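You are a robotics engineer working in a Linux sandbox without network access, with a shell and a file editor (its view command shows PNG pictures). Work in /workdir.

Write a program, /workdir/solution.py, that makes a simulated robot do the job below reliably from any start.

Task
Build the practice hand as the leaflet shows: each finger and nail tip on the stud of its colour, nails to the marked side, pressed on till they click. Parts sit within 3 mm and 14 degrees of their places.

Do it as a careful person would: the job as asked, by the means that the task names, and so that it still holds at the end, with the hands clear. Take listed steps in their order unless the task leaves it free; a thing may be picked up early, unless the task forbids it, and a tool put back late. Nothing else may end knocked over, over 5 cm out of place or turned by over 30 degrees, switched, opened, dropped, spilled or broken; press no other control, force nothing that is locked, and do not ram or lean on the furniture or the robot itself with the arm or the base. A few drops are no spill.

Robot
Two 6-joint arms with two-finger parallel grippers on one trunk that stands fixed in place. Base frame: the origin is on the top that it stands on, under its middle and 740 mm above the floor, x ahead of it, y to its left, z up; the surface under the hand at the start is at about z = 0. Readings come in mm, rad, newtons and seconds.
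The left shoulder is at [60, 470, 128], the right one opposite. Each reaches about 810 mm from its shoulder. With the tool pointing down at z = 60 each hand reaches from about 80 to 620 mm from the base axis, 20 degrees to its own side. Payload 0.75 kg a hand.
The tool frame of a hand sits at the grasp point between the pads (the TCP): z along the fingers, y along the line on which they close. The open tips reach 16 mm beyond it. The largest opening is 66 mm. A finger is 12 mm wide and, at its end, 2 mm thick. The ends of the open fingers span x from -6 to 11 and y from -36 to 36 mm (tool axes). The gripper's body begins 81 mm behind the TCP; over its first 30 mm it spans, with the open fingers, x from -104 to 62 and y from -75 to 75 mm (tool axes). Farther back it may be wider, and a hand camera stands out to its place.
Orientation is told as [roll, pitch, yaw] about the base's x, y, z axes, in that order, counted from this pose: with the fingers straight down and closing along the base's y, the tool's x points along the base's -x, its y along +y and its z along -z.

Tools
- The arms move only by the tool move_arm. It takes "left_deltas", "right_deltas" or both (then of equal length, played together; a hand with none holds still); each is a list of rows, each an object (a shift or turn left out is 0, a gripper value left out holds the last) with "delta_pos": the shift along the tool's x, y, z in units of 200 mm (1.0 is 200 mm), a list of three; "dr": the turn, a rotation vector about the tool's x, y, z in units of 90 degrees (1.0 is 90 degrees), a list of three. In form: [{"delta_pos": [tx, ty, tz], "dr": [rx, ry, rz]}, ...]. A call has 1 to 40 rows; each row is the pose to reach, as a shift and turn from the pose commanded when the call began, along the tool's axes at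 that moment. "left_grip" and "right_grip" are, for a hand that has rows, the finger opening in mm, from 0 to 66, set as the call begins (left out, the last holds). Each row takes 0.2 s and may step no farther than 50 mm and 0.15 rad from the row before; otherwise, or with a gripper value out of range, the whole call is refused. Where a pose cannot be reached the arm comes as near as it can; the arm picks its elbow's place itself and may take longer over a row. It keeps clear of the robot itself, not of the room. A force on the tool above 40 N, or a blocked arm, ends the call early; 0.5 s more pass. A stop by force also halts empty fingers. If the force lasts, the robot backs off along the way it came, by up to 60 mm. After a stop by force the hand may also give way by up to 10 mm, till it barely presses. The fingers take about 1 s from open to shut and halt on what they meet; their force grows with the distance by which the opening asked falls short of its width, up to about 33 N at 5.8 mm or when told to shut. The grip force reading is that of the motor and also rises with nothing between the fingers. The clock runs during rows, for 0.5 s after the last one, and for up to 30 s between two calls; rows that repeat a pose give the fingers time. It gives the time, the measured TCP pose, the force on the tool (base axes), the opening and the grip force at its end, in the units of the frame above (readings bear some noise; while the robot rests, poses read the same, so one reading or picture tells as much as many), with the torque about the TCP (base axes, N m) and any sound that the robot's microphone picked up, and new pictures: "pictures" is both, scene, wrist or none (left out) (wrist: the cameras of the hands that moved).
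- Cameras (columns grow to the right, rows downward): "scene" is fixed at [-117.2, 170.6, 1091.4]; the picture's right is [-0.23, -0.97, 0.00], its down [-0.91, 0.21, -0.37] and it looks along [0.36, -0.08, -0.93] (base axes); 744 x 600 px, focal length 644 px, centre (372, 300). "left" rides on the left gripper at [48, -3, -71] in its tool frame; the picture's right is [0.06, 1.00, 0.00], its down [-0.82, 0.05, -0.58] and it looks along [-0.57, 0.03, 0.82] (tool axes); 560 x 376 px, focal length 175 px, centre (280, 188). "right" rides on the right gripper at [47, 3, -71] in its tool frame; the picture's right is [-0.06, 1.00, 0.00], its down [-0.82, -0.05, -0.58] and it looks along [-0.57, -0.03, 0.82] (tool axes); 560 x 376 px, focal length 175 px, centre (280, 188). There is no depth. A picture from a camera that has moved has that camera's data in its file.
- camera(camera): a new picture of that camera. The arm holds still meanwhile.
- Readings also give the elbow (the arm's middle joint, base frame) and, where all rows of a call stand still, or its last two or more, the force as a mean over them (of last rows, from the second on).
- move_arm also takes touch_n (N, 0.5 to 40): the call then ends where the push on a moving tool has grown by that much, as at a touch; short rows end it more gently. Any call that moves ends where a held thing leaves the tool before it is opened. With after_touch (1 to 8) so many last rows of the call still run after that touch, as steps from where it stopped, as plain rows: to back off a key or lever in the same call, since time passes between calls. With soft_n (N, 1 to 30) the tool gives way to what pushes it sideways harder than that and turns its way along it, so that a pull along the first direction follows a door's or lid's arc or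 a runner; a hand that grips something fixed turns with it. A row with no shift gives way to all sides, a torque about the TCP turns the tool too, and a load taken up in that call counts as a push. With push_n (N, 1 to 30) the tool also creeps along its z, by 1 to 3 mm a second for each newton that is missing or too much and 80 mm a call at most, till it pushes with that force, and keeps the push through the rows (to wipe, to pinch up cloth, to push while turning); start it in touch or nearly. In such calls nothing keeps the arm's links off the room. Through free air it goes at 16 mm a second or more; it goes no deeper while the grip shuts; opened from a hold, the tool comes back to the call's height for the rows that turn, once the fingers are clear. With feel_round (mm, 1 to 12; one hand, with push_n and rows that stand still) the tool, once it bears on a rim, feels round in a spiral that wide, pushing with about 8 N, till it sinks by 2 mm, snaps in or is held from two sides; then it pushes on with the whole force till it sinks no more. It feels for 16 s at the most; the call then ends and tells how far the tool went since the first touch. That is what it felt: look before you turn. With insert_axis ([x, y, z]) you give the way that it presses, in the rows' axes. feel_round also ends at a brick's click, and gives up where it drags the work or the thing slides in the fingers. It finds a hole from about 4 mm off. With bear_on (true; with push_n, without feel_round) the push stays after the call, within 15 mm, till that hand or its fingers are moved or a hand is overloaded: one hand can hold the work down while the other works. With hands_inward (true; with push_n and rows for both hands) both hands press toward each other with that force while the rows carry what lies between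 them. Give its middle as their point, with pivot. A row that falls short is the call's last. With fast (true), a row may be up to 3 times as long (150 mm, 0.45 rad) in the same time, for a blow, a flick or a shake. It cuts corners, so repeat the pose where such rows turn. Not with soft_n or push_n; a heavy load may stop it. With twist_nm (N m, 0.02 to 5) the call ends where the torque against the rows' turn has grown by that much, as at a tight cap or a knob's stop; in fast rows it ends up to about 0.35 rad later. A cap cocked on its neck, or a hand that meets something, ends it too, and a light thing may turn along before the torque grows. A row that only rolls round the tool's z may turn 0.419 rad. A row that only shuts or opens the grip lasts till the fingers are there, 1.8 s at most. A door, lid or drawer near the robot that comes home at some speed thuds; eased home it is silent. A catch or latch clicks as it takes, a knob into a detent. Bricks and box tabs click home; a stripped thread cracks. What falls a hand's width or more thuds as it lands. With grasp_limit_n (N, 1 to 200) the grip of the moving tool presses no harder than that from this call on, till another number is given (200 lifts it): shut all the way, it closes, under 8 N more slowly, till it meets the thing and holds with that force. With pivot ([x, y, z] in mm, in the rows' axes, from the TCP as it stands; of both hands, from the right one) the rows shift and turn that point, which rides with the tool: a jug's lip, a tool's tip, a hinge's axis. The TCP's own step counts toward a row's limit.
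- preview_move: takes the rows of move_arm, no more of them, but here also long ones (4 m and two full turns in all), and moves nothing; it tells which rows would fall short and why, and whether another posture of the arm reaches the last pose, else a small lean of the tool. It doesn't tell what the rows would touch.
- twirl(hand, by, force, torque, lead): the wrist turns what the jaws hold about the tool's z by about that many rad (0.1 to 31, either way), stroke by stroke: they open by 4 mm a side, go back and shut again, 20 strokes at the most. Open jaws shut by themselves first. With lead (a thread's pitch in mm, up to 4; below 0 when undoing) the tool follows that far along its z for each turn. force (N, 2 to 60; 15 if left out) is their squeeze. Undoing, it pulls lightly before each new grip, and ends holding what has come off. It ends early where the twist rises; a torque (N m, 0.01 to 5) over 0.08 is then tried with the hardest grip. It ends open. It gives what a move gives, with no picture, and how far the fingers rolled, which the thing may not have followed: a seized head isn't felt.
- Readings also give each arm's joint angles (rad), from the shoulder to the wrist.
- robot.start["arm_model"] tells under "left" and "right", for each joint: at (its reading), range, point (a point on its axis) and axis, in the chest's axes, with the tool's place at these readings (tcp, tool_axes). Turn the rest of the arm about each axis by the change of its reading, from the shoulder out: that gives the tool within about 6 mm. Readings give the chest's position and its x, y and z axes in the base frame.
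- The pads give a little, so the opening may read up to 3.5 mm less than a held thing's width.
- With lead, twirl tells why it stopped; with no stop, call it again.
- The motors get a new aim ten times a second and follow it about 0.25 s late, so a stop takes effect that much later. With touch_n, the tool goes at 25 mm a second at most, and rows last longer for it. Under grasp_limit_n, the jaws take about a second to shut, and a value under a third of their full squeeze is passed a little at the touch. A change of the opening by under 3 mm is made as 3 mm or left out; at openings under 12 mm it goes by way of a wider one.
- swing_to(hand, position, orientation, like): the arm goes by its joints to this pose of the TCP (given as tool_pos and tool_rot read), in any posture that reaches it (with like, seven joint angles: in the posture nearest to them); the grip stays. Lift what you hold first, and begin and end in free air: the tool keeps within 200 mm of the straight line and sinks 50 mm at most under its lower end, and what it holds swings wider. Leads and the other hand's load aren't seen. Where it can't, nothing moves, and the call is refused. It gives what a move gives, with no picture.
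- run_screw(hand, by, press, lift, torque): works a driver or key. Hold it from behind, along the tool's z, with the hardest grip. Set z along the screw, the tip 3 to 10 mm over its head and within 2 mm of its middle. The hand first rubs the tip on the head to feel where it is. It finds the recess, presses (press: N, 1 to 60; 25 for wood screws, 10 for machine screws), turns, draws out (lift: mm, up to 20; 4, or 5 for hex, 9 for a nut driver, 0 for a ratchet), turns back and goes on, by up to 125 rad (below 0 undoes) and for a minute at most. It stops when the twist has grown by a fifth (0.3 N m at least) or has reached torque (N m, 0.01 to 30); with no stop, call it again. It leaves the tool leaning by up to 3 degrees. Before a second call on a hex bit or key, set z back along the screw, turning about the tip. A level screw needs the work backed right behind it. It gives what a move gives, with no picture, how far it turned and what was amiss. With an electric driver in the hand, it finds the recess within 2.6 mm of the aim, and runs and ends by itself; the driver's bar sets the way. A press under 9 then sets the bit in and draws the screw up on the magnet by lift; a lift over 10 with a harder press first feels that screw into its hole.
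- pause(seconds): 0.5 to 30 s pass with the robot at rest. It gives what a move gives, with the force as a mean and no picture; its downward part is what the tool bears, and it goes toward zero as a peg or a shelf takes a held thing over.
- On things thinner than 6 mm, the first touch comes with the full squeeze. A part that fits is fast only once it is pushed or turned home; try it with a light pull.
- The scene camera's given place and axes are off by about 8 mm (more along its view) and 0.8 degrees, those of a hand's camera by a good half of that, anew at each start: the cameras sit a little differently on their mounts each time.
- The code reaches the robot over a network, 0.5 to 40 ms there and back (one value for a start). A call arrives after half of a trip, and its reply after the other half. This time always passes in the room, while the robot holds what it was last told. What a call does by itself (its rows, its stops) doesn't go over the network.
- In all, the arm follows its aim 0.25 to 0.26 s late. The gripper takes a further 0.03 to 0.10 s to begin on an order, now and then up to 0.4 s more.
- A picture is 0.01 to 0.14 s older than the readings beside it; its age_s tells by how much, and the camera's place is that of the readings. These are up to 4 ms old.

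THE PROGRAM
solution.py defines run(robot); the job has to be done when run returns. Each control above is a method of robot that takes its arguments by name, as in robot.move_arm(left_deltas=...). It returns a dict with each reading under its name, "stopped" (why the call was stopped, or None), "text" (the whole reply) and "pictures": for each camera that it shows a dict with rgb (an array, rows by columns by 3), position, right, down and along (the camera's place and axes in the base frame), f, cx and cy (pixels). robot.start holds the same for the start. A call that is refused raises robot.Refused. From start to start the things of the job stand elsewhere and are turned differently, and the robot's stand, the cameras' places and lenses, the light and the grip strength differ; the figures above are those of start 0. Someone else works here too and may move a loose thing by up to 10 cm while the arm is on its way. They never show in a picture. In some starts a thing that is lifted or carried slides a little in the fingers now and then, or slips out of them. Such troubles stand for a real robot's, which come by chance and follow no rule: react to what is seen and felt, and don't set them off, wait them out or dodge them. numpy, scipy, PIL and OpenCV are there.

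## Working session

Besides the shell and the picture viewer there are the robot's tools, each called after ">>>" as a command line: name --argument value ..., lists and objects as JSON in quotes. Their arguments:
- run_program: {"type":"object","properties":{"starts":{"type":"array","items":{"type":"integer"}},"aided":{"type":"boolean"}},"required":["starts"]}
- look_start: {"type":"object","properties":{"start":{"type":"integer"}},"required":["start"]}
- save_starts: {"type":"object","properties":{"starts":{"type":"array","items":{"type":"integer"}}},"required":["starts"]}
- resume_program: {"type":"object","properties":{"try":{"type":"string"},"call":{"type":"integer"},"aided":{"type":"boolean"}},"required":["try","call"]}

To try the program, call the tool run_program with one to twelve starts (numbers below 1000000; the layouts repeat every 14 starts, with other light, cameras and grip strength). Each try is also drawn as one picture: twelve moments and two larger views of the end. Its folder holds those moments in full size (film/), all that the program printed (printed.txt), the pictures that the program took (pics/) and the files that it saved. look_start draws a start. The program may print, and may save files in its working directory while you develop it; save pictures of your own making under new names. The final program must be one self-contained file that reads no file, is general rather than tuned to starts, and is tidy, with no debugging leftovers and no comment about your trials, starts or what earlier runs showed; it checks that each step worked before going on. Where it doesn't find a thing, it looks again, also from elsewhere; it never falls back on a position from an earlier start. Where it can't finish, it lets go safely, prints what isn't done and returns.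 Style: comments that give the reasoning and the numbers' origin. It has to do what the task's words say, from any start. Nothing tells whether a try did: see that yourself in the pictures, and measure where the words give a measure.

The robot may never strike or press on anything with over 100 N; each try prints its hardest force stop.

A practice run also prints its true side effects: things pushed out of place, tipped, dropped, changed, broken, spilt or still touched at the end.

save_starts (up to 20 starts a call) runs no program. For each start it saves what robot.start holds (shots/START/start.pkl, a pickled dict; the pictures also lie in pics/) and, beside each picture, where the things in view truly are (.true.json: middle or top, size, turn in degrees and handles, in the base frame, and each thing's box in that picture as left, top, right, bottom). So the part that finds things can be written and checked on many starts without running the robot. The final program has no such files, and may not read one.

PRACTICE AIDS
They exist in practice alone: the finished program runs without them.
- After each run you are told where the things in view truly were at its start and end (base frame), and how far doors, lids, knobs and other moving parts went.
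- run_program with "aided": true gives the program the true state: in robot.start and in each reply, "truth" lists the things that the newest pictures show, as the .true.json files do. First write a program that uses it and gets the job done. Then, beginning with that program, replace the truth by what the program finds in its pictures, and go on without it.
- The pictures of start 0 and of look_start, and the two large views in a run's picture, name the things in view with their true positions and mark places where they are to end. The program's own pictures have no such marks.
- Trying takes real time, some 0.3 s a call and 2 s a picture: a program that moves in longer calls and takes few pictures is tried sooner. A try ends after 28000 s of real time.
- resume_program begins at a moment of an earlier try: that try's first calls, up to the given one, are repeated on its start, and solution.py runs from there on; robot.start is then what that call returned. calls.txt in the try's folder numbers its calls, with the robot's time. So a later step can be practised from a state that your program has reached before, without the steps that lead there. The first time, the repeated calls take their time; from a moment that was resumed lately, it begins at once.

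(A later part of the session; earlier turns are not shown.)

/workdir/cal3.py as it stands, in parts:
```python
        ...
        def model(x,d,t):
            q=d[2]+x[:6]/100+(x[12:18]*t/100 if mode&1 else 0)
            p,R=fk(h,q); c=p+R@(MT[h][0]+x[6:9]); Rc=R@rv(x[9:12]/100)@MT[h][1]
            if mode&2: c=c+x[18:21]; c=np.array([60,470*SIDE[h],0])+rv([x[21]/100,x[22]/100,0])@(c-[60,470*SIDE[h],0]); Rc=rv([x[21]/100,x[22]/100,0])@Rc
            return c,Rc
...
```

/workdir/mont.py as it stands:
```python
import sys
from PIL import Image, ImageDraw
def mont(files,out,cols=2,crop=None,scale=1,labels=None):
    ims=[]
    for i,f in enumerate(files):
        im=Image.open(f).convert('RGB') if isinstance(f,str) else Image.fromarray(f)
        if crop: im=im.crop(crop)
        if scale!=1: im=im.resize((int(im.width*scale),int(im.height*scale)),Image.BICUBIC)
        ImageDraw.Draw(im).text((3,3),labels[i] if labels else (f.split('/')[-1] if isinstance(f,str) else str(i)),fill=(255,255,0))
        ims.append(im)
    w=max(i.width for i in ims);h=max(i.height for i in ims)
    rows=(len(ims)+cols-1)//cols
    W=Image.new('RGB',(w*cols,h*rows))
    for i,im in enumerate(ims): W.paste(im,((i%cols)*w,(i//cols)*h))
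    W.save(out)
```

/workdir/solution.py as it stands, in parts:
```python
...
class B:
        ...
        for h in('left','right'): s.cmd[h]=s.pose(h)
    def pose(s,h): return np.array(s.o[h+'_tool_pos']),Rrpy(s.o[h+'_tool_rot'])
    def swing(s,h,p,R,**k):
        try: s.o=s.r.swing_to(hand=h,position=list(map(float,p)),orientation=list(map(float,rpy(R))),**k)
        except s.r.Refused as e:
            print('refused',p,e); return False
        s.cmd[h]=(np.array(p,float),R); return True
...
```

View /workdir/v/a.png

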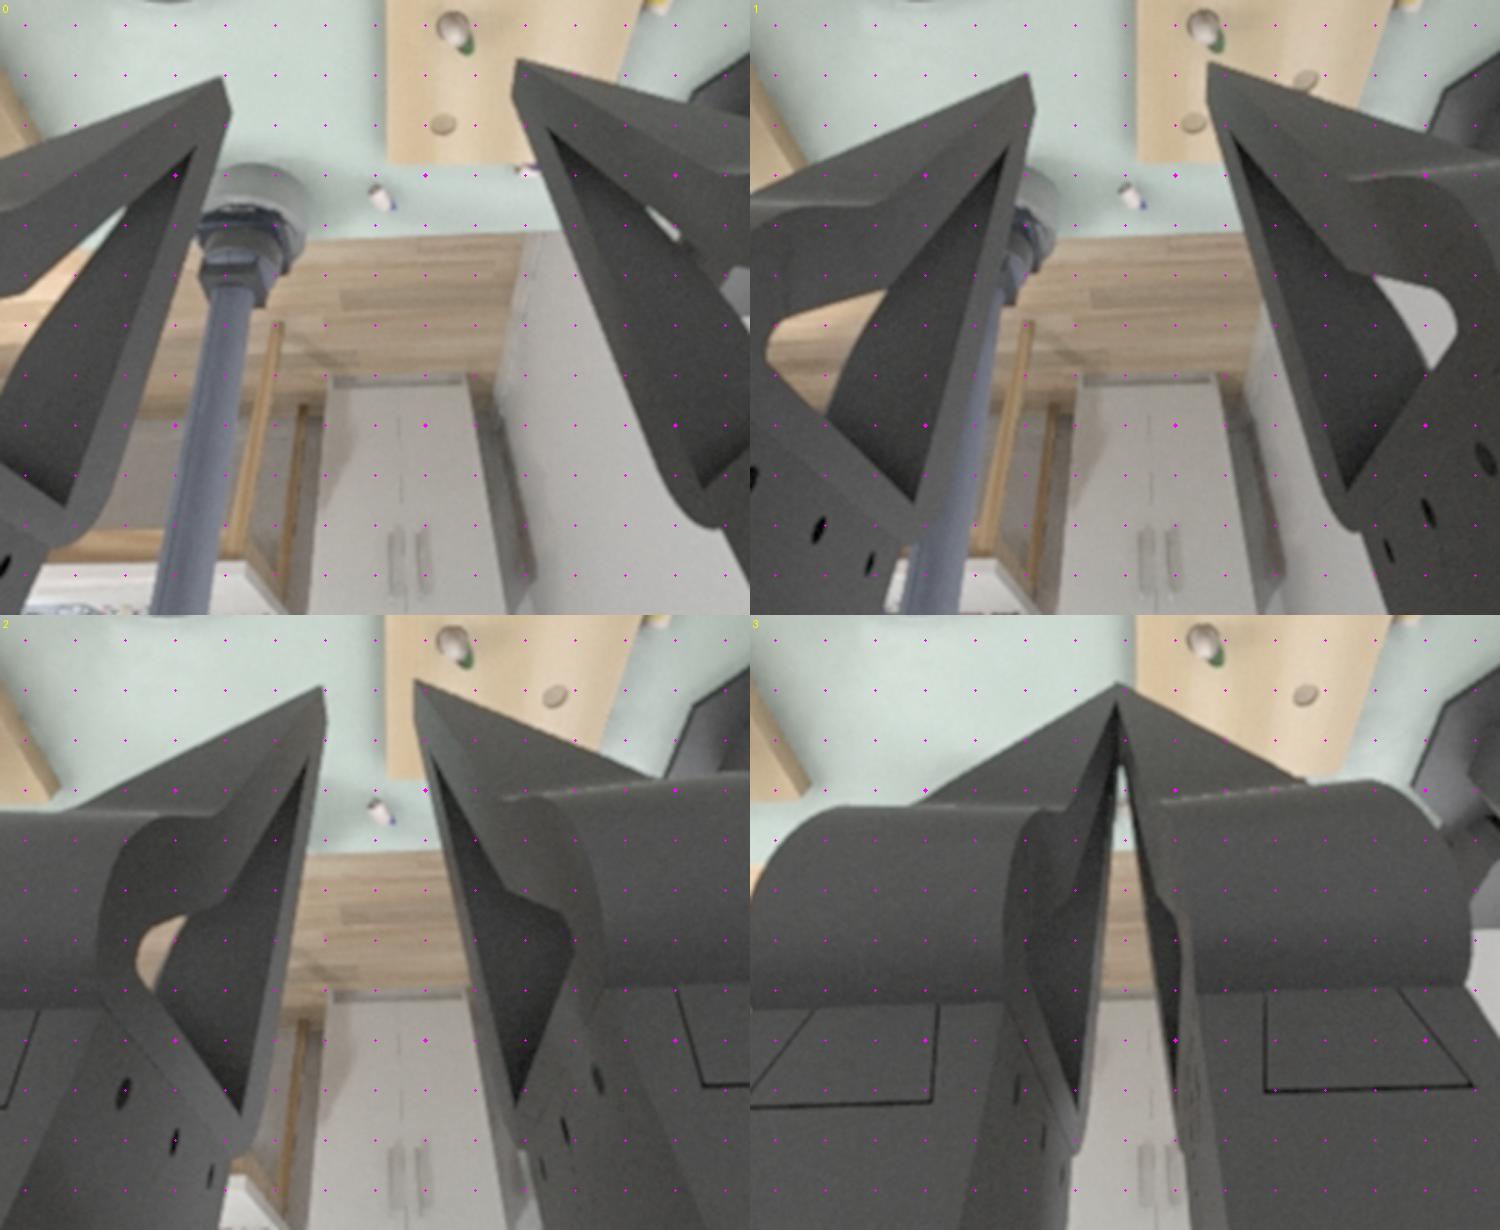

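```bash
cd /workdir
mkdir -p src; cat > src/a_geometry.py <<'E'
"""Builds the practice hand: five fingers onto the stand, then a nail tip onto each finger.

Units are mm, rad and N; a pose is a 4x4 matrix in the base frame.
"""
import itertools

import cv2
import numpy as np
from scipy.optimize import least_squares
from scipy.spatial.transform import Rotation

# --------------------------------------------------------------------------------------
# Poses and the arm's kinematics
# --------------------------------------------------------------------------------------

X, Y, UP = np.eye(3)
DEG = np.pi / 180
SIDE = {"left": 1, "right": -1}
POINTING_DOWN = np.diag([-1.0, 1.0, -1.0])  # the tool's axes at orientation [0, 0, 0]

# Link lengths and joint ranges as robot.start["arm_model"] gives them. Here the joints
# of both arms are counted the same way round, and the elbow from its right angle.
SHOULDER = {hand: np.array([60.0, 470.0 * side, 128.0]) for hand, side in SIDE.items()}
UPPER_ARM, FOREARM, HAND_LENGTH = np.array([60.0, 0.0, 300.0]), 300.0, 200.0
JOINT_LOW = np.array([-3.05, -1.81, -1.53, -3.05, -1.83, -3.05])
JOINT_HIGH = np.array([3.05, 1.22, 1.53, 3.05, 2.19, 3.05])


def unit(v):
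    return v / max(np.linalg.norm(v), 1e-9)


def wrap(angle):
    return (angle + np.pi) % (2 * np.pi) - np.pi


def heading(angle):
    return np.array([np.cos(angle), np.sin(angle), 0.0])


def bearing(v):
    return np.arctan2(v[1], v[0])


def turn(vector):
    """Rotation matrix of a rotation vector."""
    return cv2.Rodrigues(np.asarray(vector, float))[0]


def turn_vector(matrix):
    return Rotation.from_matrix(matrix[:3, :3]).as_rotvec()


def pose(position=(0, 0, 0), rotation=np.eye(3)):
    matrix = np.eye(4)
    matrix[:3, :3], matrix[:3, 3] = rotation, position
    return matrix


def inverse(matrix):
    return pose(-matrix[:3, :3].T @ matrix[:3, 3], matrix[:3, :3].T)


def place(matrix, points):
    """Points given in the frame of a pose (or of a stack of poses), in the outer frame."""
    points = np.asarray(points, float)
    origin = matrix[..., :3, 3]
    return points @ np.swapaxes(matrix[..., :3, :3], -1, -2) + (
        origin[..., None, :] if points.ndim > 1 else origin)


def shifted(matrix, shift):
    return pose(matrix[:3, 3] + shift, matrix[:3, :3])


def flat_pose(x, y, yaw, z=0.0):
    return pose((x, y, z), turn(yaw * UP))


def blend(start, end, share):
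    """The pose that lies a share of the way along the straight line between two poses."""
    spin = turn_vector(end[:3, :3] @ start[:3, :3].T)
    return pose(start[:3, 3] + share * (end - start)[:3, 3], turn(share * spin) @ start[:3, :3])


def tool_axes(yaw, lean=0.0, roll=0.0):
    """Tool pointing down, its camera behind it as seen along yaw; lean > 0 lowers the camera."""
    return turn(yaw * UP) @ POINTING_DOWN @ turn(-lean * Y) @ turn(roll * X)


def _joint(axis, angles, offset):
    i, j = (axis + 1) % 3, (axis + 2) % 3
    frames = np.zeros(np.shape(angles) + (4, 4))
    frames[..., axis, axis] = frames[..., 3, 3] = 1
    frames[..., i, i] = frames[..., j, j] = np.cos(angles)
    frames[..., j, i], frames[..., i, j] = np.sin(angles), -np.sin(angles)
    frames[..., :3, 3] = offset
    return frames


FLANGE_TO_TOOL = pose((HAND_LENGTH, 0, 0), [[0, 0, 1], [0, 1, 0], [-1, 0, 0]])


def link_frames(hand, joints):
    """Frames of the upper arm, the forearm, the wrist and the tool, for (..., 6) joints."""
    q = np.moveaxis(np.asarray(joints, float), -1, 0)
    upper = _joint(2, q[0], SHOULDER[hand]) @ _joint(1, q[1], 0)
    fore = upper @ _joint(1, q[2], UPPER_ARM) @ _joint(0, q[3], 0)
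    wrist = fore @ _joint(1, q[4], FOREARM * X)
    return upper, fore, wrist, wrist @ _joint(0, q[5], 0) @ FLANGE_TO_TOOL


def solve_joints(hand, tool):
    """Joints (elbow up, wrist bent down) for (..., 4, 4) tool poses; NaN out of reach."""
    wrist = tool[..., :3, 3] - HAND_LENGTH * tool[..., :3, 2] - SHOULDER[hand]
    swing = np.arctan2(wrist[..., 1], wrist[..., 0])
    out, high = np.hypot(wrist[..., 0], wrist[..., 1]), wrist[..., 2]
    span, upper = np.hypot(out, high), np.linalg.norm(UPPER_ARM)
    cosine = (upper ** 2 + span ** 2 - FOREARM ** 2) / (2 * upper * span)
    rise = np.arctan2(high, out) + np.arccos(np.where(abs(cosine) <= 1, cosine, np.nan))
    shoulder = np.arctan2(UPPER_ARM[2], UPPER_ARM[0]) - rise
    pitch = -np.arctan2(high - upper * np.sin(rise), out - upper * np.cos(rise))
    fore = _joint(2, swing, 0) @ _joint(1, pitch, 0)
    rest = np.swapaxes(fore, -1, -2) @ tool @ inverse(FLANGE_TO_TOOL)
    return np.stack([swing, shoulder, pitch - shoulder,
                     np.arctan2(rest[..., 1, 0], -rest[..., 2, 0]),
                     np.arccos(np.clip(rest[..., 0, 0], -1, 1)),
                     np.arctan2(rest[..., 0, 1], rest[..., 0, 2])], -1)


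def read_tool(reply, hand):
    """The tool's pose as the motors tell it."""
    spin = Rotation.from_euler("xyz", reply[hand + "_tool_rot"]).as_matrix()
    return pose(reply[hand + "_tool_pos"], spin @ POINTING_DOWN)


def read_camera(picture):
    """A hand camera's pose (x right, y down, z along the view) as the motors tell it."""
    axes = np.stack([picture["right"], picture["down"], picture["along"]], 1)
    return pose(picture["position"], Rotation.from_matrix(axes).as_matrix())


E
cat > src/b_view.py <<'E'
# --------------------------------------------------------------------------------------
# Pictures, and the calibration of the arms from them
# --------------------------------------------------------------------------------------

class Calibration:
    """How one arm truly stands when its motors read given angles.

    The error is described by 17 numbers: a zero offset for each joint, a shift and a tilt
    of the arm's base, and a shift and a turn of the camera on its mount.
    """

    # Likely size of each number: the readings are "2 to 6 degrees and some millimetres"
    # off, a hand camera sits about 4 mm and 0.5 degrees off its given place.
    SPREAD = np.r_[np.array([2, 2, 2, 5, 5, 5]) * DEG, 12, 12, 8, 0.7 * DEG, 0.7 * DEG,
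                   3, 3, 3, [0.4 * DEG] * 3]

    def __init__(self, hand, given_mount):
        self.hand, self.given_mount = hand, given_mount
        self.table_chroma = np.zeros(2)
        self.set(np.zeros(17))

    def set(self, scaled):
        self.scaled = np.array(scaled)
        numbers = self.scaled * self.SPREAD
        foot = SHOULDER[self.hand] * [1, 1, 0]
        self.offsets = numbers[:6]
        self.base = pose(foot + numbers[6:9], turn([*numbers[9:11], 0])) @ pose(-foot)
        self.mount = shifted(self.given_mount @ pose(rotation=turn(numbers[14:])), numbers[11:14])

    def frames(self, joints):
        return [self.base @ frame for frame in link_frames(self.hand, joints + self.offsets)]

    def tool(self, joints):
        return self.base @ link_frames(self.hand, joints + self.offsets)[3]

    def joints(self, tool):
        return wrap(solve_joints(self.hand, inverse(self.base) @ tool) - self.offsets)


def log_chroma(rgb, blur):
    """log(R/G) and log(B/G), which shade and exposure leave nearly alone, and brightness."""
    smooth = cv2.GaussianBlur(rgb.astype(np.float32), (0, 0), blur) + 3
    return np.log(smooth[..., ::2] / smooth[..., 1:2]), smooth.max(2)


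def sample(image, pixels):
    """An image's values at (n, 2) or (n, m, 2) pixel positions; (0, 0) is its corner."""
    grid = np.asarray(pixels, np.float32).reshape(len(pixels), -1, 2) - 0.5
    values = cv2.remap(image, grid[..., 0], grid[..., 1], cv2.INTER_LINEAR,
                       borderMode=cv2.BORDER_REPLICATE)
    return values.reshape(np.shape(pixels)[:-1] + image.shape[2:])


class View:
    """One picture of a hand camera, with the arm's joints and opening at that moment."""

    def __init__(self, calibration, reply):
        picture = reply["pictures"][calibration.hand]
        self.calibration, self.rgb = calibration, picture["rgb"]
        self.focal, self.centre = picture["f"], np.array([picture["cx"], picture["cy"]])
        self.size = np.array(self.rgb.shape[1::-1])
        self.opening = reply[calibration.hand + "_grip_width"]
        self.joints = solve_joints(calibration.hand,
                                   read_camera(picture) @ inverse(calibration.given_mount))
        self.raw_chroma, self.brightness = log_chroma(self.rgb, 0.6)
        self.update()

    def update(self):
        """Takes over the calibration as it now stands."""
        self.tool = self.calibration.tool(self.joints)
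        self.camera = self.tool @ self.calibration.mount
        self.eye = self.camera[:3, 3]
        # Counted from the table's colour, which takes out the camera's colour cast.
        self.chroma = self.raw_chroma - self.calibration.table_chroma.astype(np.float32)
        self.masks = {}

    def project(self, points, camera=None):
        camera = self.camera if camera is None else camera
        local = (points - camera[:3, 3]) @ camera[:3, :3]
        return self.centre + self.focal * local[..., :2] / np.maximum(local[..., 2:], 3.0)

    def local_rays(self, pixels):
        flat = (np.asarray(pixels, float) - self.centre) / self.focal
        rays = np.concatenate([flat, np.ones_like(flat[..., :1])], -1)
        return rays / np.linalg.norm(rays, axis=-1, keepdims=True)

    def rays(self, pixels):
        return self.local_rays(pixels) @ self.camera[:3, :3].T

    def on_plane(self, pixels, height):
        """Where the rays through these pixels meet the level plane at that height."""
        rays = self.rays(pixels)
        return self.eye + rays * (height - self.eye[2]) / np.minimum(rays[..., 2:], -0.02)


# The boards, measured in the hand cameras' pictures; their frame is on the table.
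BOARD_HALF, BOARD_TOP = np.array([120.0, 85.0]), 20.0
BOARD_HOLES = np.array([[-45, -40], [40, -40], [0, 40], [80, 40], [-80, 40]], float)
WOOD = np.array([0.26, -0.19], np.float32)  # chroma, counted from the table's
# Where the two long edges of a wide open finger's outline meet, in the tool's frame.
FINGER_APEXES = np.array([[10.0, -31.0, 19.0], [10.0, 31.0, 19.0]])


def table_chroma(views):
    """The table's colour: of the two commonest ones below the hand, the less red one."""
    grid = np.mgrid[2:150:3, 2:558:3][::-1].reshape(2, -1).T
    values = []
    for view in views:
        x, y, _ = view.on_plane(grid, 0.0).T
        inside = grid[(x > -40) & (x < 330) & (abs(y) < 380)]
        values.append(view.raw_chroma[inside[:, 1], inside[:, 0]][
            view.brightness[inside[:, 1], inside[:, 0]] > 70])
    values = np.concatenate(values)
    # Table and wood are told apart as the pair of colours that lies WOOD apart.
    counts, edges, _ = np.histogram2d(*values.T, bins=120, range=[[-0.6, 0.6]] * 2)
    counts = cv2.GaussianBlur(counts, (0, 0), 2.5)
    paired = counts * np.sqrt(np.roll(counts, -np.round(WOOD * 100).astype(int), (0, 1)))
    peak = edges[list(np.unravel_index(paired.argmax(), paired.shape))]
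    return np.median(values[np.linalg.norm(values - peak, axis=1) < 0.07], 0)


def finger_apexes(views):
    """Pixels of FINGER_APEXES. The fingers are what stays dark in all the pictures."""
    bright = np.percentile([view.brightness for view in views], 85, axis=0).astype(np.float32)
    box = np.ones((9, 9), np.uint8)
    low, high = cv2.erode(bright, box), cv2.dilate(bright, box)
    dark = np.where(high - low > 45, (high + low) / 2, 100) - bright
    dark = (cv2.resize(dark, None, fx=4, fy=4, interpolation=cv2.INTER_CUBIC) > 0)
    dark = cv2.morphologyEx(dark.astype(np.uint8), cv2.MORPH_OPEN, box)
    outlines = cv2.findContours(dark, cv2.RETR_EXTERNAL, cv2.CHAIN_APPROX_NONE)[0]
    points = (np.concatenate([o[:, 0] for o in outlines if len(o) > 1000]) + 0.5) / 4
    apexes = []
    for expected, inward in zip(views[0].project(FINGER_APEXES, views[0].calibration.given_mount),
                                (1, -1)):
        near = points[np.linalg.norm(points - expected, axis=1) < 28]
        offsets = points - near[np.argmax(near @ [0.4 * inward, -1])]
        across, down = -inward * offsets[:, 0], offsets[:, 1]
        lines = []
        for edge in ((across > 5) & (across < 50) & (abs(down - 0.37 * across) < 9),
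                     (down > 22) & (down < 75) & (abs(across + 9 - 0.38 * down) < 9)):
            fit = cv2.fitLine(points[edge].astype(np.float32), cv2.DIST_HUBER, 0.3, 0.01, 0.01)
            dx, dy, x, y = fit.ravel()
            lines.append([dy, -dx, dy * x - dx * y])
        apexes.append(np.linalg.solve(np.array(lines)[:, :2], np.array(lines)[:, 2]))
    return np.array(apexes)


def board_edges(view):
    """Pixels where wood borders on the table, as {hand: pixels} by the side of the board."""
    woodiness = cv2.GaussianBlur(view.chroma @ (WOOD / (WOOD @ WOOD)), (0, 0), 0.5)
    wood = (woodiness > 0.5) & (view.chroma[..., 1] < -0.08) & (view.brightness > 35)
    wood = cv2.morphologyEx(wood.astype(np.uint8), cv2.MORPH_OPEN, np.ones((3, 3), np.uint8))
    found = {}
    for outline in cv2.findContours(wood, cv2.RETR_EXTERNAL, cv2.CHAIN_APPROX_NONE)[0]:
        points = outline[:, 0] + 0.5
        if cv2.contourArea(outline) < 600:
            continue
        # The floor and the furniture are wooden too, but lie beyond the table's edge.
        x, y, _ = np.median(view.on_plane(points, BOARD_TOP), 0)
        if not (-60 < x < 400 and 40 < abs(y) < 480):
            continue
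        along = np.roll(points, -4, 0) - np.roll(points, 4, 0)
        outward = along[:, ::-1] * [-1, 1] / (np.linalg.norm(along, axis=1)[:, None] + 1e-6)
        steps = np.arange(-3, 4.1, 0.5)
        lines = points[:, None] + steps[:, None] * outward[:, None]
        profile = sample(woodiness, lines)
        inner, outer = profile[:, :2].mean(1), profile[:, -2:].mean(1)
        share = (profile - outer[:, None]) / np.maximum(inner - outer, 0.1)[:, None]
        edge = points + (steps[0] + 0.5 * (share.clip(0, 1).sum(1) - 0.5))[:, None] * outward
        good = ((np.linalg.norm(sample(view.chroma, lines[:, 0]) - WOOD, axis=1) < 0.16)
                & (np.linalg.norm(sample(view.chroma, lines[:, -1]), axis=1) < 0.09)
                & (sample(view.brightness, lines[:, -1]) > 0.75 * sample(view.brightness, lines[:, 0]))
                & (abs(edge - view.size / 2) < view.size / 2 - 6).all(1))
        hand = "left" if y > 0 else "right"
        if good.sum() > max(40, 3 * len(found.get(hand, ()))):
            found[hand] = edge[good][::3]
    return found


def outline_distance(rays, camera, board):
    """Angle by which rays (in the camera's frame) pass outside a board's outline."""
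    local = inverse(board) @ camera
    eye, rays = local[:3, 3], rays @ local[:3, :3].T
    normals = []
    for axis, sign in itertools.product((0, 1), (1, -1)):
        beyond = sign * eye[axis] - BOARD_HALF[axis]
        # A side that faces the camera shows its lower edge, one that faces away its upper.
        normal = np.array([0.0, 0.0, -beyond])
        normal[axis] = sign * (eye[2] - (0.0 if beyond > 0 else BOARD_TOP))
        normals.append(unit(normal))
    return (rays @ np.array(normals).T).max(1)


def calibrate(calibrations, views):
    """Fits the arms' errors and the boards' places to the boards' outlines in all views.

    Returns {hand: the board's pose} for the boards that were found.
    """
    apexes = {}
    for hand, calibration in calibrations.items():
        own = [view for view in views if view.calibration is calibration]
        calibration.table_chroma = table_chroma(own)
        apexes[hand] = finger_apexes(own)
    focal, any_view = views[0].focal, views[0]

    def collect():
        for view in views:
            view.update()
        return [(view, side, pixels) for view in views for side, pixels in board_edges(view).items()]

    def fit(hands, boards, edges, tolerance):
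        """One robust fit; tolerance is in pixels. Returns the boards and the cost."""
        edges = [(view, side, view.local_rays(pixels)) for view, side, pixels in edges
                 if view.calibration.hand in hands and side in boards]
        joints = {hand: np.array([view.joints for view, _, _ in edges]) for hand in hands}

        def residuals(numbers):
            rest, cameras = [numbers[:17 * len(hands)]], {}
            for i, hand in enumerate(hands):
                calibration = calibrations[hand]
                calibration.set(numbers[17 * i:17 * i + 17])
                cameras[hand] = calibration.tool(joints[hand]) @ calibration.mount
                rest.append(3 * (any_view.project(FINGER_APEXES, calibration.mount)
                                 - apexes[hand]).ravel())
                # Only this ties the picture's world to the base frame: near the work,
                # the fingertips are within some millimetres of where they are read.
                read = link_frames(hand, joints[hand][:3])[3][:, :2, 3]
                rest.append((calibration.tool(joints[hand][:3])[:, :2, 3] - read).ravel() / 12)
            frames = dict(zip(boards, (flat_pose(*(b * [10, 10, 0.1]))
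                                       for b in numbers[17 * len(hands):].reshape(-1, 3))))
            miss = focal * np.concatenate([
                outline_distance(rays, cameras[view.calibration.hand][i], frames[side])
                for i, (view, side, rays) in enumerate(edges)]) / tolerance
            # Cauchy's loss; neighbouring pixels err together, hence the low weight.
            return np.concatenate([0.7 * np.sign(miss) * np.sqrt(np.log1p(miss ** 2))] + rest)

        start = np.concatenate([calibrations[hand].scaled for hand in hands]
                               + [b / [10, 10, 0.1] for b in boards.values()])
        result = least_squares(residuals, start, max_nfev=25, ftol=1e-4)
        residuals(result.x)
        places = result.x[17 * len(hands):].reshape(-1, 3) * [10, 10, 0.1]
        return dict(zip(boards, places)), result.cost

    boards, edges = {}, collect()
    for hand, calibration in calibrations.items():
        own = [view.on_plane(pixels, BOARD_TOP) for view, side, pixels in edges
               if side == hand and view.calibration is calibration]
        if len(own) < 3:
            return {}
        middle, trials = np.concatenate(own).mean(0), []
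        for yaw in (0.0, np.pi / 3, -np.pi / 3):
            calibration.set(np.zeros(17))
            board = {hand: np.r_[middle[:2], yaw]}
            for tolerance in (15, 4):
                board, cost = fit([hand], board, edges, tolerance)
            trials.append((cost, board, calibration.scaled))
        _, board, scaled = min(trials, key=lambda trial: trial[0])
        calibration.set(scaled)
        boards.update(fit([hand], board, edges, 1.0)[0])
    edges = collect()
    for tolerance in (3.0, 0.6):
        boards, _ = fit(list(calibrations), boards, edges, tolerance)
    for view in views:
        view.update()
    return {hand: flat_pose(*numbers) for hand, numbers in boards.items()}


E
cat > dev.py <<'E'
import glob,pickle,time,json,sys
exec(compile(''.join(open(f).read() for f in sorted(glob.glob('/workdir/src/*.py'))),'SRC','exec'))
from mont import mont
np.set_printoptions(precision=2,suppress=True,linewidth=200)
def load_survey(path):
    L=[o for o in pickle.load(open(path,'rb')) if 'scene' not in o['pictures']]
    cal={}
    for h in SIDE:
        M=[inverse(read_tool(o,h))@read_camera(o['pictures'][h]) for o in L if h in o['pictures']]
        cal[h]=Calibration(h,pose(np.mean([m[:3,3] for m in M],0),Rotation.from_matrix([m[:3,:3] for m in M]).mean().as_matrix()))
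    return L,cal,[View(cal[list(o['pictures'])[0]],o) for o in L]
E
cat > t_cal.py <<'E'
from dev import *
for s in map(int,sys.argv[1:]):
    L,cal,V=load_survey(glob.glob(f'runs/00[67]_start{s}/log.pkl')[0]); t=time.time()
    B=calibrate(cal,V)
    tr={(x['centre'][1]>0):x for o in L for x in o['truth'] if 'board' in x['name']}
    E=np.concatenate([175*outline_distance(v.local_rays(p),v.camera,B[k]) for v in V for k,p in board_edges(v).items()])
    print(s,'t%.0f'%(time.time()-t),'med %.2f out %.2f n %d'%(np.median(abs(E)),np.mean(abs(E)>1.5),len(E)))
    for h in SIDE:
        x=cal[h].scaled*Calibration.SPREAD; T=tr[h=='left']
        ap=finger_apexes([v for v in V if v.calibration is cal[h]])
        print('  ',h[0],'board err',(B[h][:2,3]-T['centre'][:2]).round(1),round(bearing(B[h][:3,0])/DEG-T['yaw']-90,1),'dq',(x[:6]/DEG).round(1),x[6:9].round(1),(x[9:11]/DEG).round(1),'cam',x[11:14].round(1),(x[14:]/DEG).round(1),'apex',(V[0].project(FINGER_APEXES,cal[h].mount)-ap).ravel().round(1),cal[h].table_chroma)
    pickle.dump(({h:(c.given_mount,c.scaled,c.table_chroma) for h,c in cal.items()},B),open(f'cache_cal{s}.pkl','wb'))
E
export OMP_NUM_THREADS=1 OPENBLAS_NUM_THREADS=1; python3 t_cal.py 1 2 3 4 5 6 7
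```

```text
1 t7 med 0.26 out 0.11 n 1247
   l board err [7.6 3.2] -0.5 dq [ 0.4 -0.1  1.5 -2.4 -3.7  2.1] [1.3 3.8 2.3] [0.2 0.2] cam [  4.7  -1.9 -13.9] [-0.7  0.1 -0.3] apex [-0.9 -0.1  0.8 -0.3] [-0.07 -0.06]
   r board err [3.9 2.4] -0.9 dq [ 0.  -0.7  2.4 -0.7 -3.   0.9] [0.9 4.  1.5] [-0.5  0.2] cam [-2.1 -1.7 -6.4] [-0.4  0.2  0. ] apex [-0.4  0.   0.3 -0.2] [-0.03 -0.08]
2 t7 med 0.19 out 0.01 n 1121
   l board err [2.4 1.7] 0.0 dq [ 0.2 -0.1  2.  -2.5 -1.4  2.2] [5.2 0.9 1.2] [-0.2  0.2] cam [  6.2  -0.8 -10.6] [-0.6 -0.1 -0.4] apex [-0.7 -0.1  0.8 -0.2] [-0.07 -0.11]
   r board err [ 1.9 -0.7] 0.1 dq [ 0.3 -0.4  3.  -0.3 -4.7  0.2] [-2.   2.6  3.9] [-0.  0.] cam [ 9.5 -0.2 -6.1] [-0.7  0.2  0. ] apex [-0.5 -0.   0.3 -0.2] [-0.07 -0.1 ]
3 t7 med 0.22 out 0.08 n 945
   l board err [-4.  -3.6] -0.7 dq [-0.6 -0.3  2.1 -0.1  0.   2.3] [ 3.1 -3.   3.5] [0.6 0.1] cam [10.3 -3.3 -6.2] [-0.7  0.1  0. ] apex [-0.6 -0.2  0.7 -0.1] [-0.03 -0.08]
   r board err [-8.6 -5.4] -0.6 dq [-1.2 -0.1  2.5  3.5 -0.9  0.8] [-2.6 -5.1  2.1] [0.  0.1] cam [ 5.9  0.8 -8.7] [-0.8  0.3 -0.2] apex [-0.3  0.1  0.3 -0.2] [ 0.17 -0.19]
4 t6 med 0.21 out 0.04 n 1340
   l board err [1.5 2.7] -1.1 dq [-1.2  0.2  2.2  0.7 -5.  -2.8] [-2.4  2.4  3. ] [ 0.3 -0.1] cam [ 2.4 -3.3 -6.4] [-0.9 -0.2  0. ] apex [-0.5 -0.1  0.7  0. ] [-0.11 -0.06]
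   r board err [-4.8  1.6] -0.6 dq [-1.1  0.1  1.7  2.2  0.1 -0.8] [0.8 2.5 0.3] [0.3 0.1] cam [ 12.1   1.1 -13.9] [-0.7  0.3  0.2] apex [-0.9 -0.2  0.7 -0.2] [-0.12 -0.05]
5 t8 med 0.24 out 0.07 n 1352
   l board err [-4.3 -0.8] 0.4 dq [ 0.7 -0.2  1.7 -1.1  2.4  2. ] [ 7.3 -1.1  0.8] [ 0.7 -0.5] cam [ 10.1   1.7 -10.3] [-0.6  0.  -0.5] apex [-0.7 -0.   0.8 -0.3] [-0.07 -0.06]
   r board err [ 0.5 -2.1] 0.7 dq [ 0.2 -0.3  2.2  1.  -4.8 -0.6] [-6.1 -3.   2.5] [-0.5 -0.1] cam [14.4 -4.1 -7.3] [-1.1  0.3  0.2] apex [-1.1 -0.3  0.9 -0.4] [-0.1  -0.03]
6 t8 med 0.24 out 0.04 n 1336
   l board err [-2.4  2.3] 0.1 dq [-0.2  0.1  2.5  1.  -1.7 -2.8] [0.6 0.2 3.7] [ 0.4 -0.4] cam [ 0.2  4.  -9.6] [-0.6  0.  -0.3] apex [-0.6 -0.2  0.6 -0.3] [-0.04 -0.04]
   r board err [1.3 0.8] 0.9 dq [ 1.3 -0.3  1.8 -2.1 -3.4  1.4] [-1.6  1.5  1.1] [-0.3  0.2] cam [  8.6   2.1 -10.6] [-0.6  0.   0.1] apex [-0.8 -0.2  0.8 -0.3] [-0.08 -0.03]
7 t6 med 0.22 out 0.10 n 1465
   l board err [4.8 1.1] -0.6 dq [-0.2  0.3  2.1 -1.6 -4.1  3.3] [0.8 0.5 3.5] [-0.3  0.1] cam [ 5.   3.1 -8.3] [-0.2  0.3 -0.1] apex [-0.8 -0.2  0.8 -0.2] [-0.13 -0.01]
   r board err [ 0.3 -0.6] -0.4 dq [-0.7 -0.3  2.2  1.  -1.1  1. ] [2.9 1.4 1.2] [-0.4 -0.4] cam [  6.7   1.9 -10.3] [-0.4  0.5  0.1] apex [-0.5 -0.1  0.5 -0.3] [-0.12 -0.01]
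```

```bash
cd /workdir; ls; ls src exp runs; cat src/a_geometry.py
```

```text
cache_cal1.pkl
cache_cal2.pkl
cache_cal3.pkl
cache_cal4.pkl
cache_cal5.pkl
cache_cal6.pkl
cache_cal7.pkl
cal0.py
cal1.pkl
cal1.py
cal2.py
cal3.py
calx.txt
dev.py
exp
kin.py
mont.py
pics
runs
shots
show.py
solution.py
src
start0
t_cal.py
v
xlib.py
zoom.py
exp:
base.py
cal.py
e2.py
e3.py
e4.py

runs:
002_start0
003_start0
004_start0
005_start0
006_start1
006_start2
006_start3
006_start4
006_start5
006_start6
006_start7

src:
a_geometry.py
b_view.py
"""Builds the practice hand: five fingers onto the stand, then a nail tip onto each finger.

Units are mm, rad and N; a pose is a 4x4 matrix in the base frame.
"""
import itertools

import cv2
import numpy as np
from scipy.optimize import least_squares
from scipy.spatial.transform import Rotation

# --------------------------------------------------------------------------------------
# Poses and the arm's kinematics
# --------------------------------------------------------------------------------------

X, Y, UP = np.eye(3)
DEG = np.pi / 180
SIDE = {"left": 1, "right": -1}
POINTING_DOWN = np.diag([-1.0, 1.0, -1.0])  # the tool's axes at orientation [0, 0, 0]

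# Link lengths and joint ranges as robot.start["arm_model"] gives them. Here the joints
# of both arms are counted the same way round, and the elbow from its right angle.
SHOULDER = {hand: np.array([60.0, 470.0 * side, 128.0]) for hand, side in SIDE.items()}
UPPER_ARM, FOREARM, HAND_LENGTH = np.array([60.0, 0.0, 300.0]), 300.0, 200.0
JOINT_LOW = np.array([-3.05, -1.81, -1.53, -3.05, -1.83, -3.05])
JOINT_HIGH = np.array([3.05, 1.22, 1.53, 3.05, 2.19, 3.05])


def unit(v):
    return v / max(np.linalg.norm(v), 1e-9)


def wrap(angle):
    return (angle + np.pi) % (2 * np.pi) - np.pi


def heading(angle):
    return np.array([np.cos(angle), np.sin(angle), 0.0])


def bearing(v):
    return np.arctan2(v[1], v[0])


def turn(vector):
    """Rotation matrix of a rotation vector."""
    return cv2.Rodrigues(np.asarray(vector, float))[0]


def turn_vector(matrix):
    return Rotation.from_matrix(matrix[:3, :3]).as_rotvec()


def pose(position=(0, 0, 0), rotation=np.eye(3)):
    matrix = np.eye(4)
    matrix[:3, :3], matrix[:3, 3] = rotation, position
    return matrix


def inverse(matrix):
    return pose(-matrix[:3, :3].T @ matrix[:3, 3], matrix[:3, :3].T)


def place(matrix, points):
    """Points given in the frame of a pose (or of a stack of poses), in the outer frame."""
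    points = np.asarray(points, float)
    origin = matrix[..., :3, 3]
    return points @ np.swapaxes(matrix[..., :3, :3], -1, -2) + (
        origin[..., None, :] if points.ndim > 1 else origin)


def shifted(matrix, shift):
    return pose(matrix[:3, 3] + shift, matrix[:3, :3])


def flat_pose(x, y, yaw, z=0.0):
    return pose((x, y, z), turn(yaw * UP))


def blend(start, end, share):
    """The pose that lies a share of the way along the straight line between two poses."""
    spin = turn_vector(end[:3, :3] @ start[:3, :3].T)
    return pose(start[:3, 3] + share * (end - start)[:3, 3], turn(share * spin) @ start[:3, :3])


def tool_axes(yaw, lean=0.0, roll=0.0):
    """Tool pointing down, its camera behind it as seen along yaw; lean > 0 lowers the camera."""
    return turn(yaw * UP) @ POINTING_DOWN @ turn(-lean * Y) @ turn(roll * X)


def _joint(axis, angles, offset):
    i, j = (axis + 1) % 3, (axis + 2) % 3
    frames = np.zeros(np.shape(angles) + (4, 4))
    frames[..., axis, axis] = frames[..., 3, 3] = 1
    frames[..., i, i] = frames[..., j, j] = np.cos(angles)
    frames[..., j, i], frames[..., i, j] = np.sin(angles), -np.sin(angles)
    frames[..., :3, 3] = offset
    return frames


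FLANGE_TO_TOOL = pose((HAND_LENGTH, 0, 0), [[0, 0, 1], [0, 1, 0], [-1, 0, 0]])


def link_frames(hand, joints):
    """Frames of the upper arm, the forearm, the wrist and the tool, for (..., 6) joints."""
    q = np.moveaxis(np.asarray(joints, float), -1, 0)
    upper = _joint(2, q[0], SHOULDER[hand]) @ _joint(1, q[1], 0)
    fore = upper @ _joint(1, q[2], UPPER_ARM) @ _joint(0, q[3], 0)
    wrist = fore @ _joint(1, q[4], FOREARM * X)
    return upper, fore, wrist, wrist @ _joint(0, q[5], 0) @ FLANGE_TO_TOOL


def solve_joints(hand, tool):
    """Joints (elbow up, wrist bent down) for (..., 4, 4) tool poses; NaN out of reach."""
    wrist = tool[..., :3, 3] - HAND_LENGTH * tool[..., :3, 2] - SHOULDER[hand]
    swing = np.arctan2(wrist[..., 1], wrist[..., 0])
    out, high = np.hypot(wrist[..., 0], wrist[..., 1]), wrist[..., 2]
    span, upper = np.hypot(out, high), np.linalg.norm(UPPER_ARM)
    cosine = (upper ** 2 + span ** 2 - FOREARM ** 2) / (2 * upper * span)
    rise = np.arctan2(high, out) + np.arccos(np.where(abs(cosine) <= 1, cosine, np.nan))
    shoulder = np.arctan2(UPPER_ARM[2], UPPER_ARM[0]) - rise
    pitch = -np.arctan2(high - upper * np.sin(rise), out - upper * np.cos(rise))
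    fore = _joint(2, swing, 0) @ _joint(1, pitch, 0)
    rest = np.swapaxes(fore, -1, -2) @ tool @ inverse(FLANGE_TO_TOOL)
    return np.stack([swing, shoulder, pitch - shoulder,
                     np.arctan2(rest[..., 1, 0], -rest[..., 2, 0]),
                     np.arccos(np.clip(rest[..., 0, 0], -1, 1)),
                     np.arctan2(rest[..., 0, 1], rest[..., 0, 2])], -1)


def read_tool(reply, hand):
    """The tool's pose as the motors tell it."""
    spin = Rotation.from_euler("xyz", reply[hand + "_tool_rot"]).as_matrix()
    return pose(reply[hand + "_tool_pos"], spin @ POINTING_DOWN)


def read_camera(picture):
    """A hand camera's pose (x right, y down, z along the view) as the motors tell it."""
    axes = np.stack([picture["right"], picture["down"], picture["along"]], 1)
    return pose(picture["position"], Rotation.from_matrix(axes).as_matrix())
```

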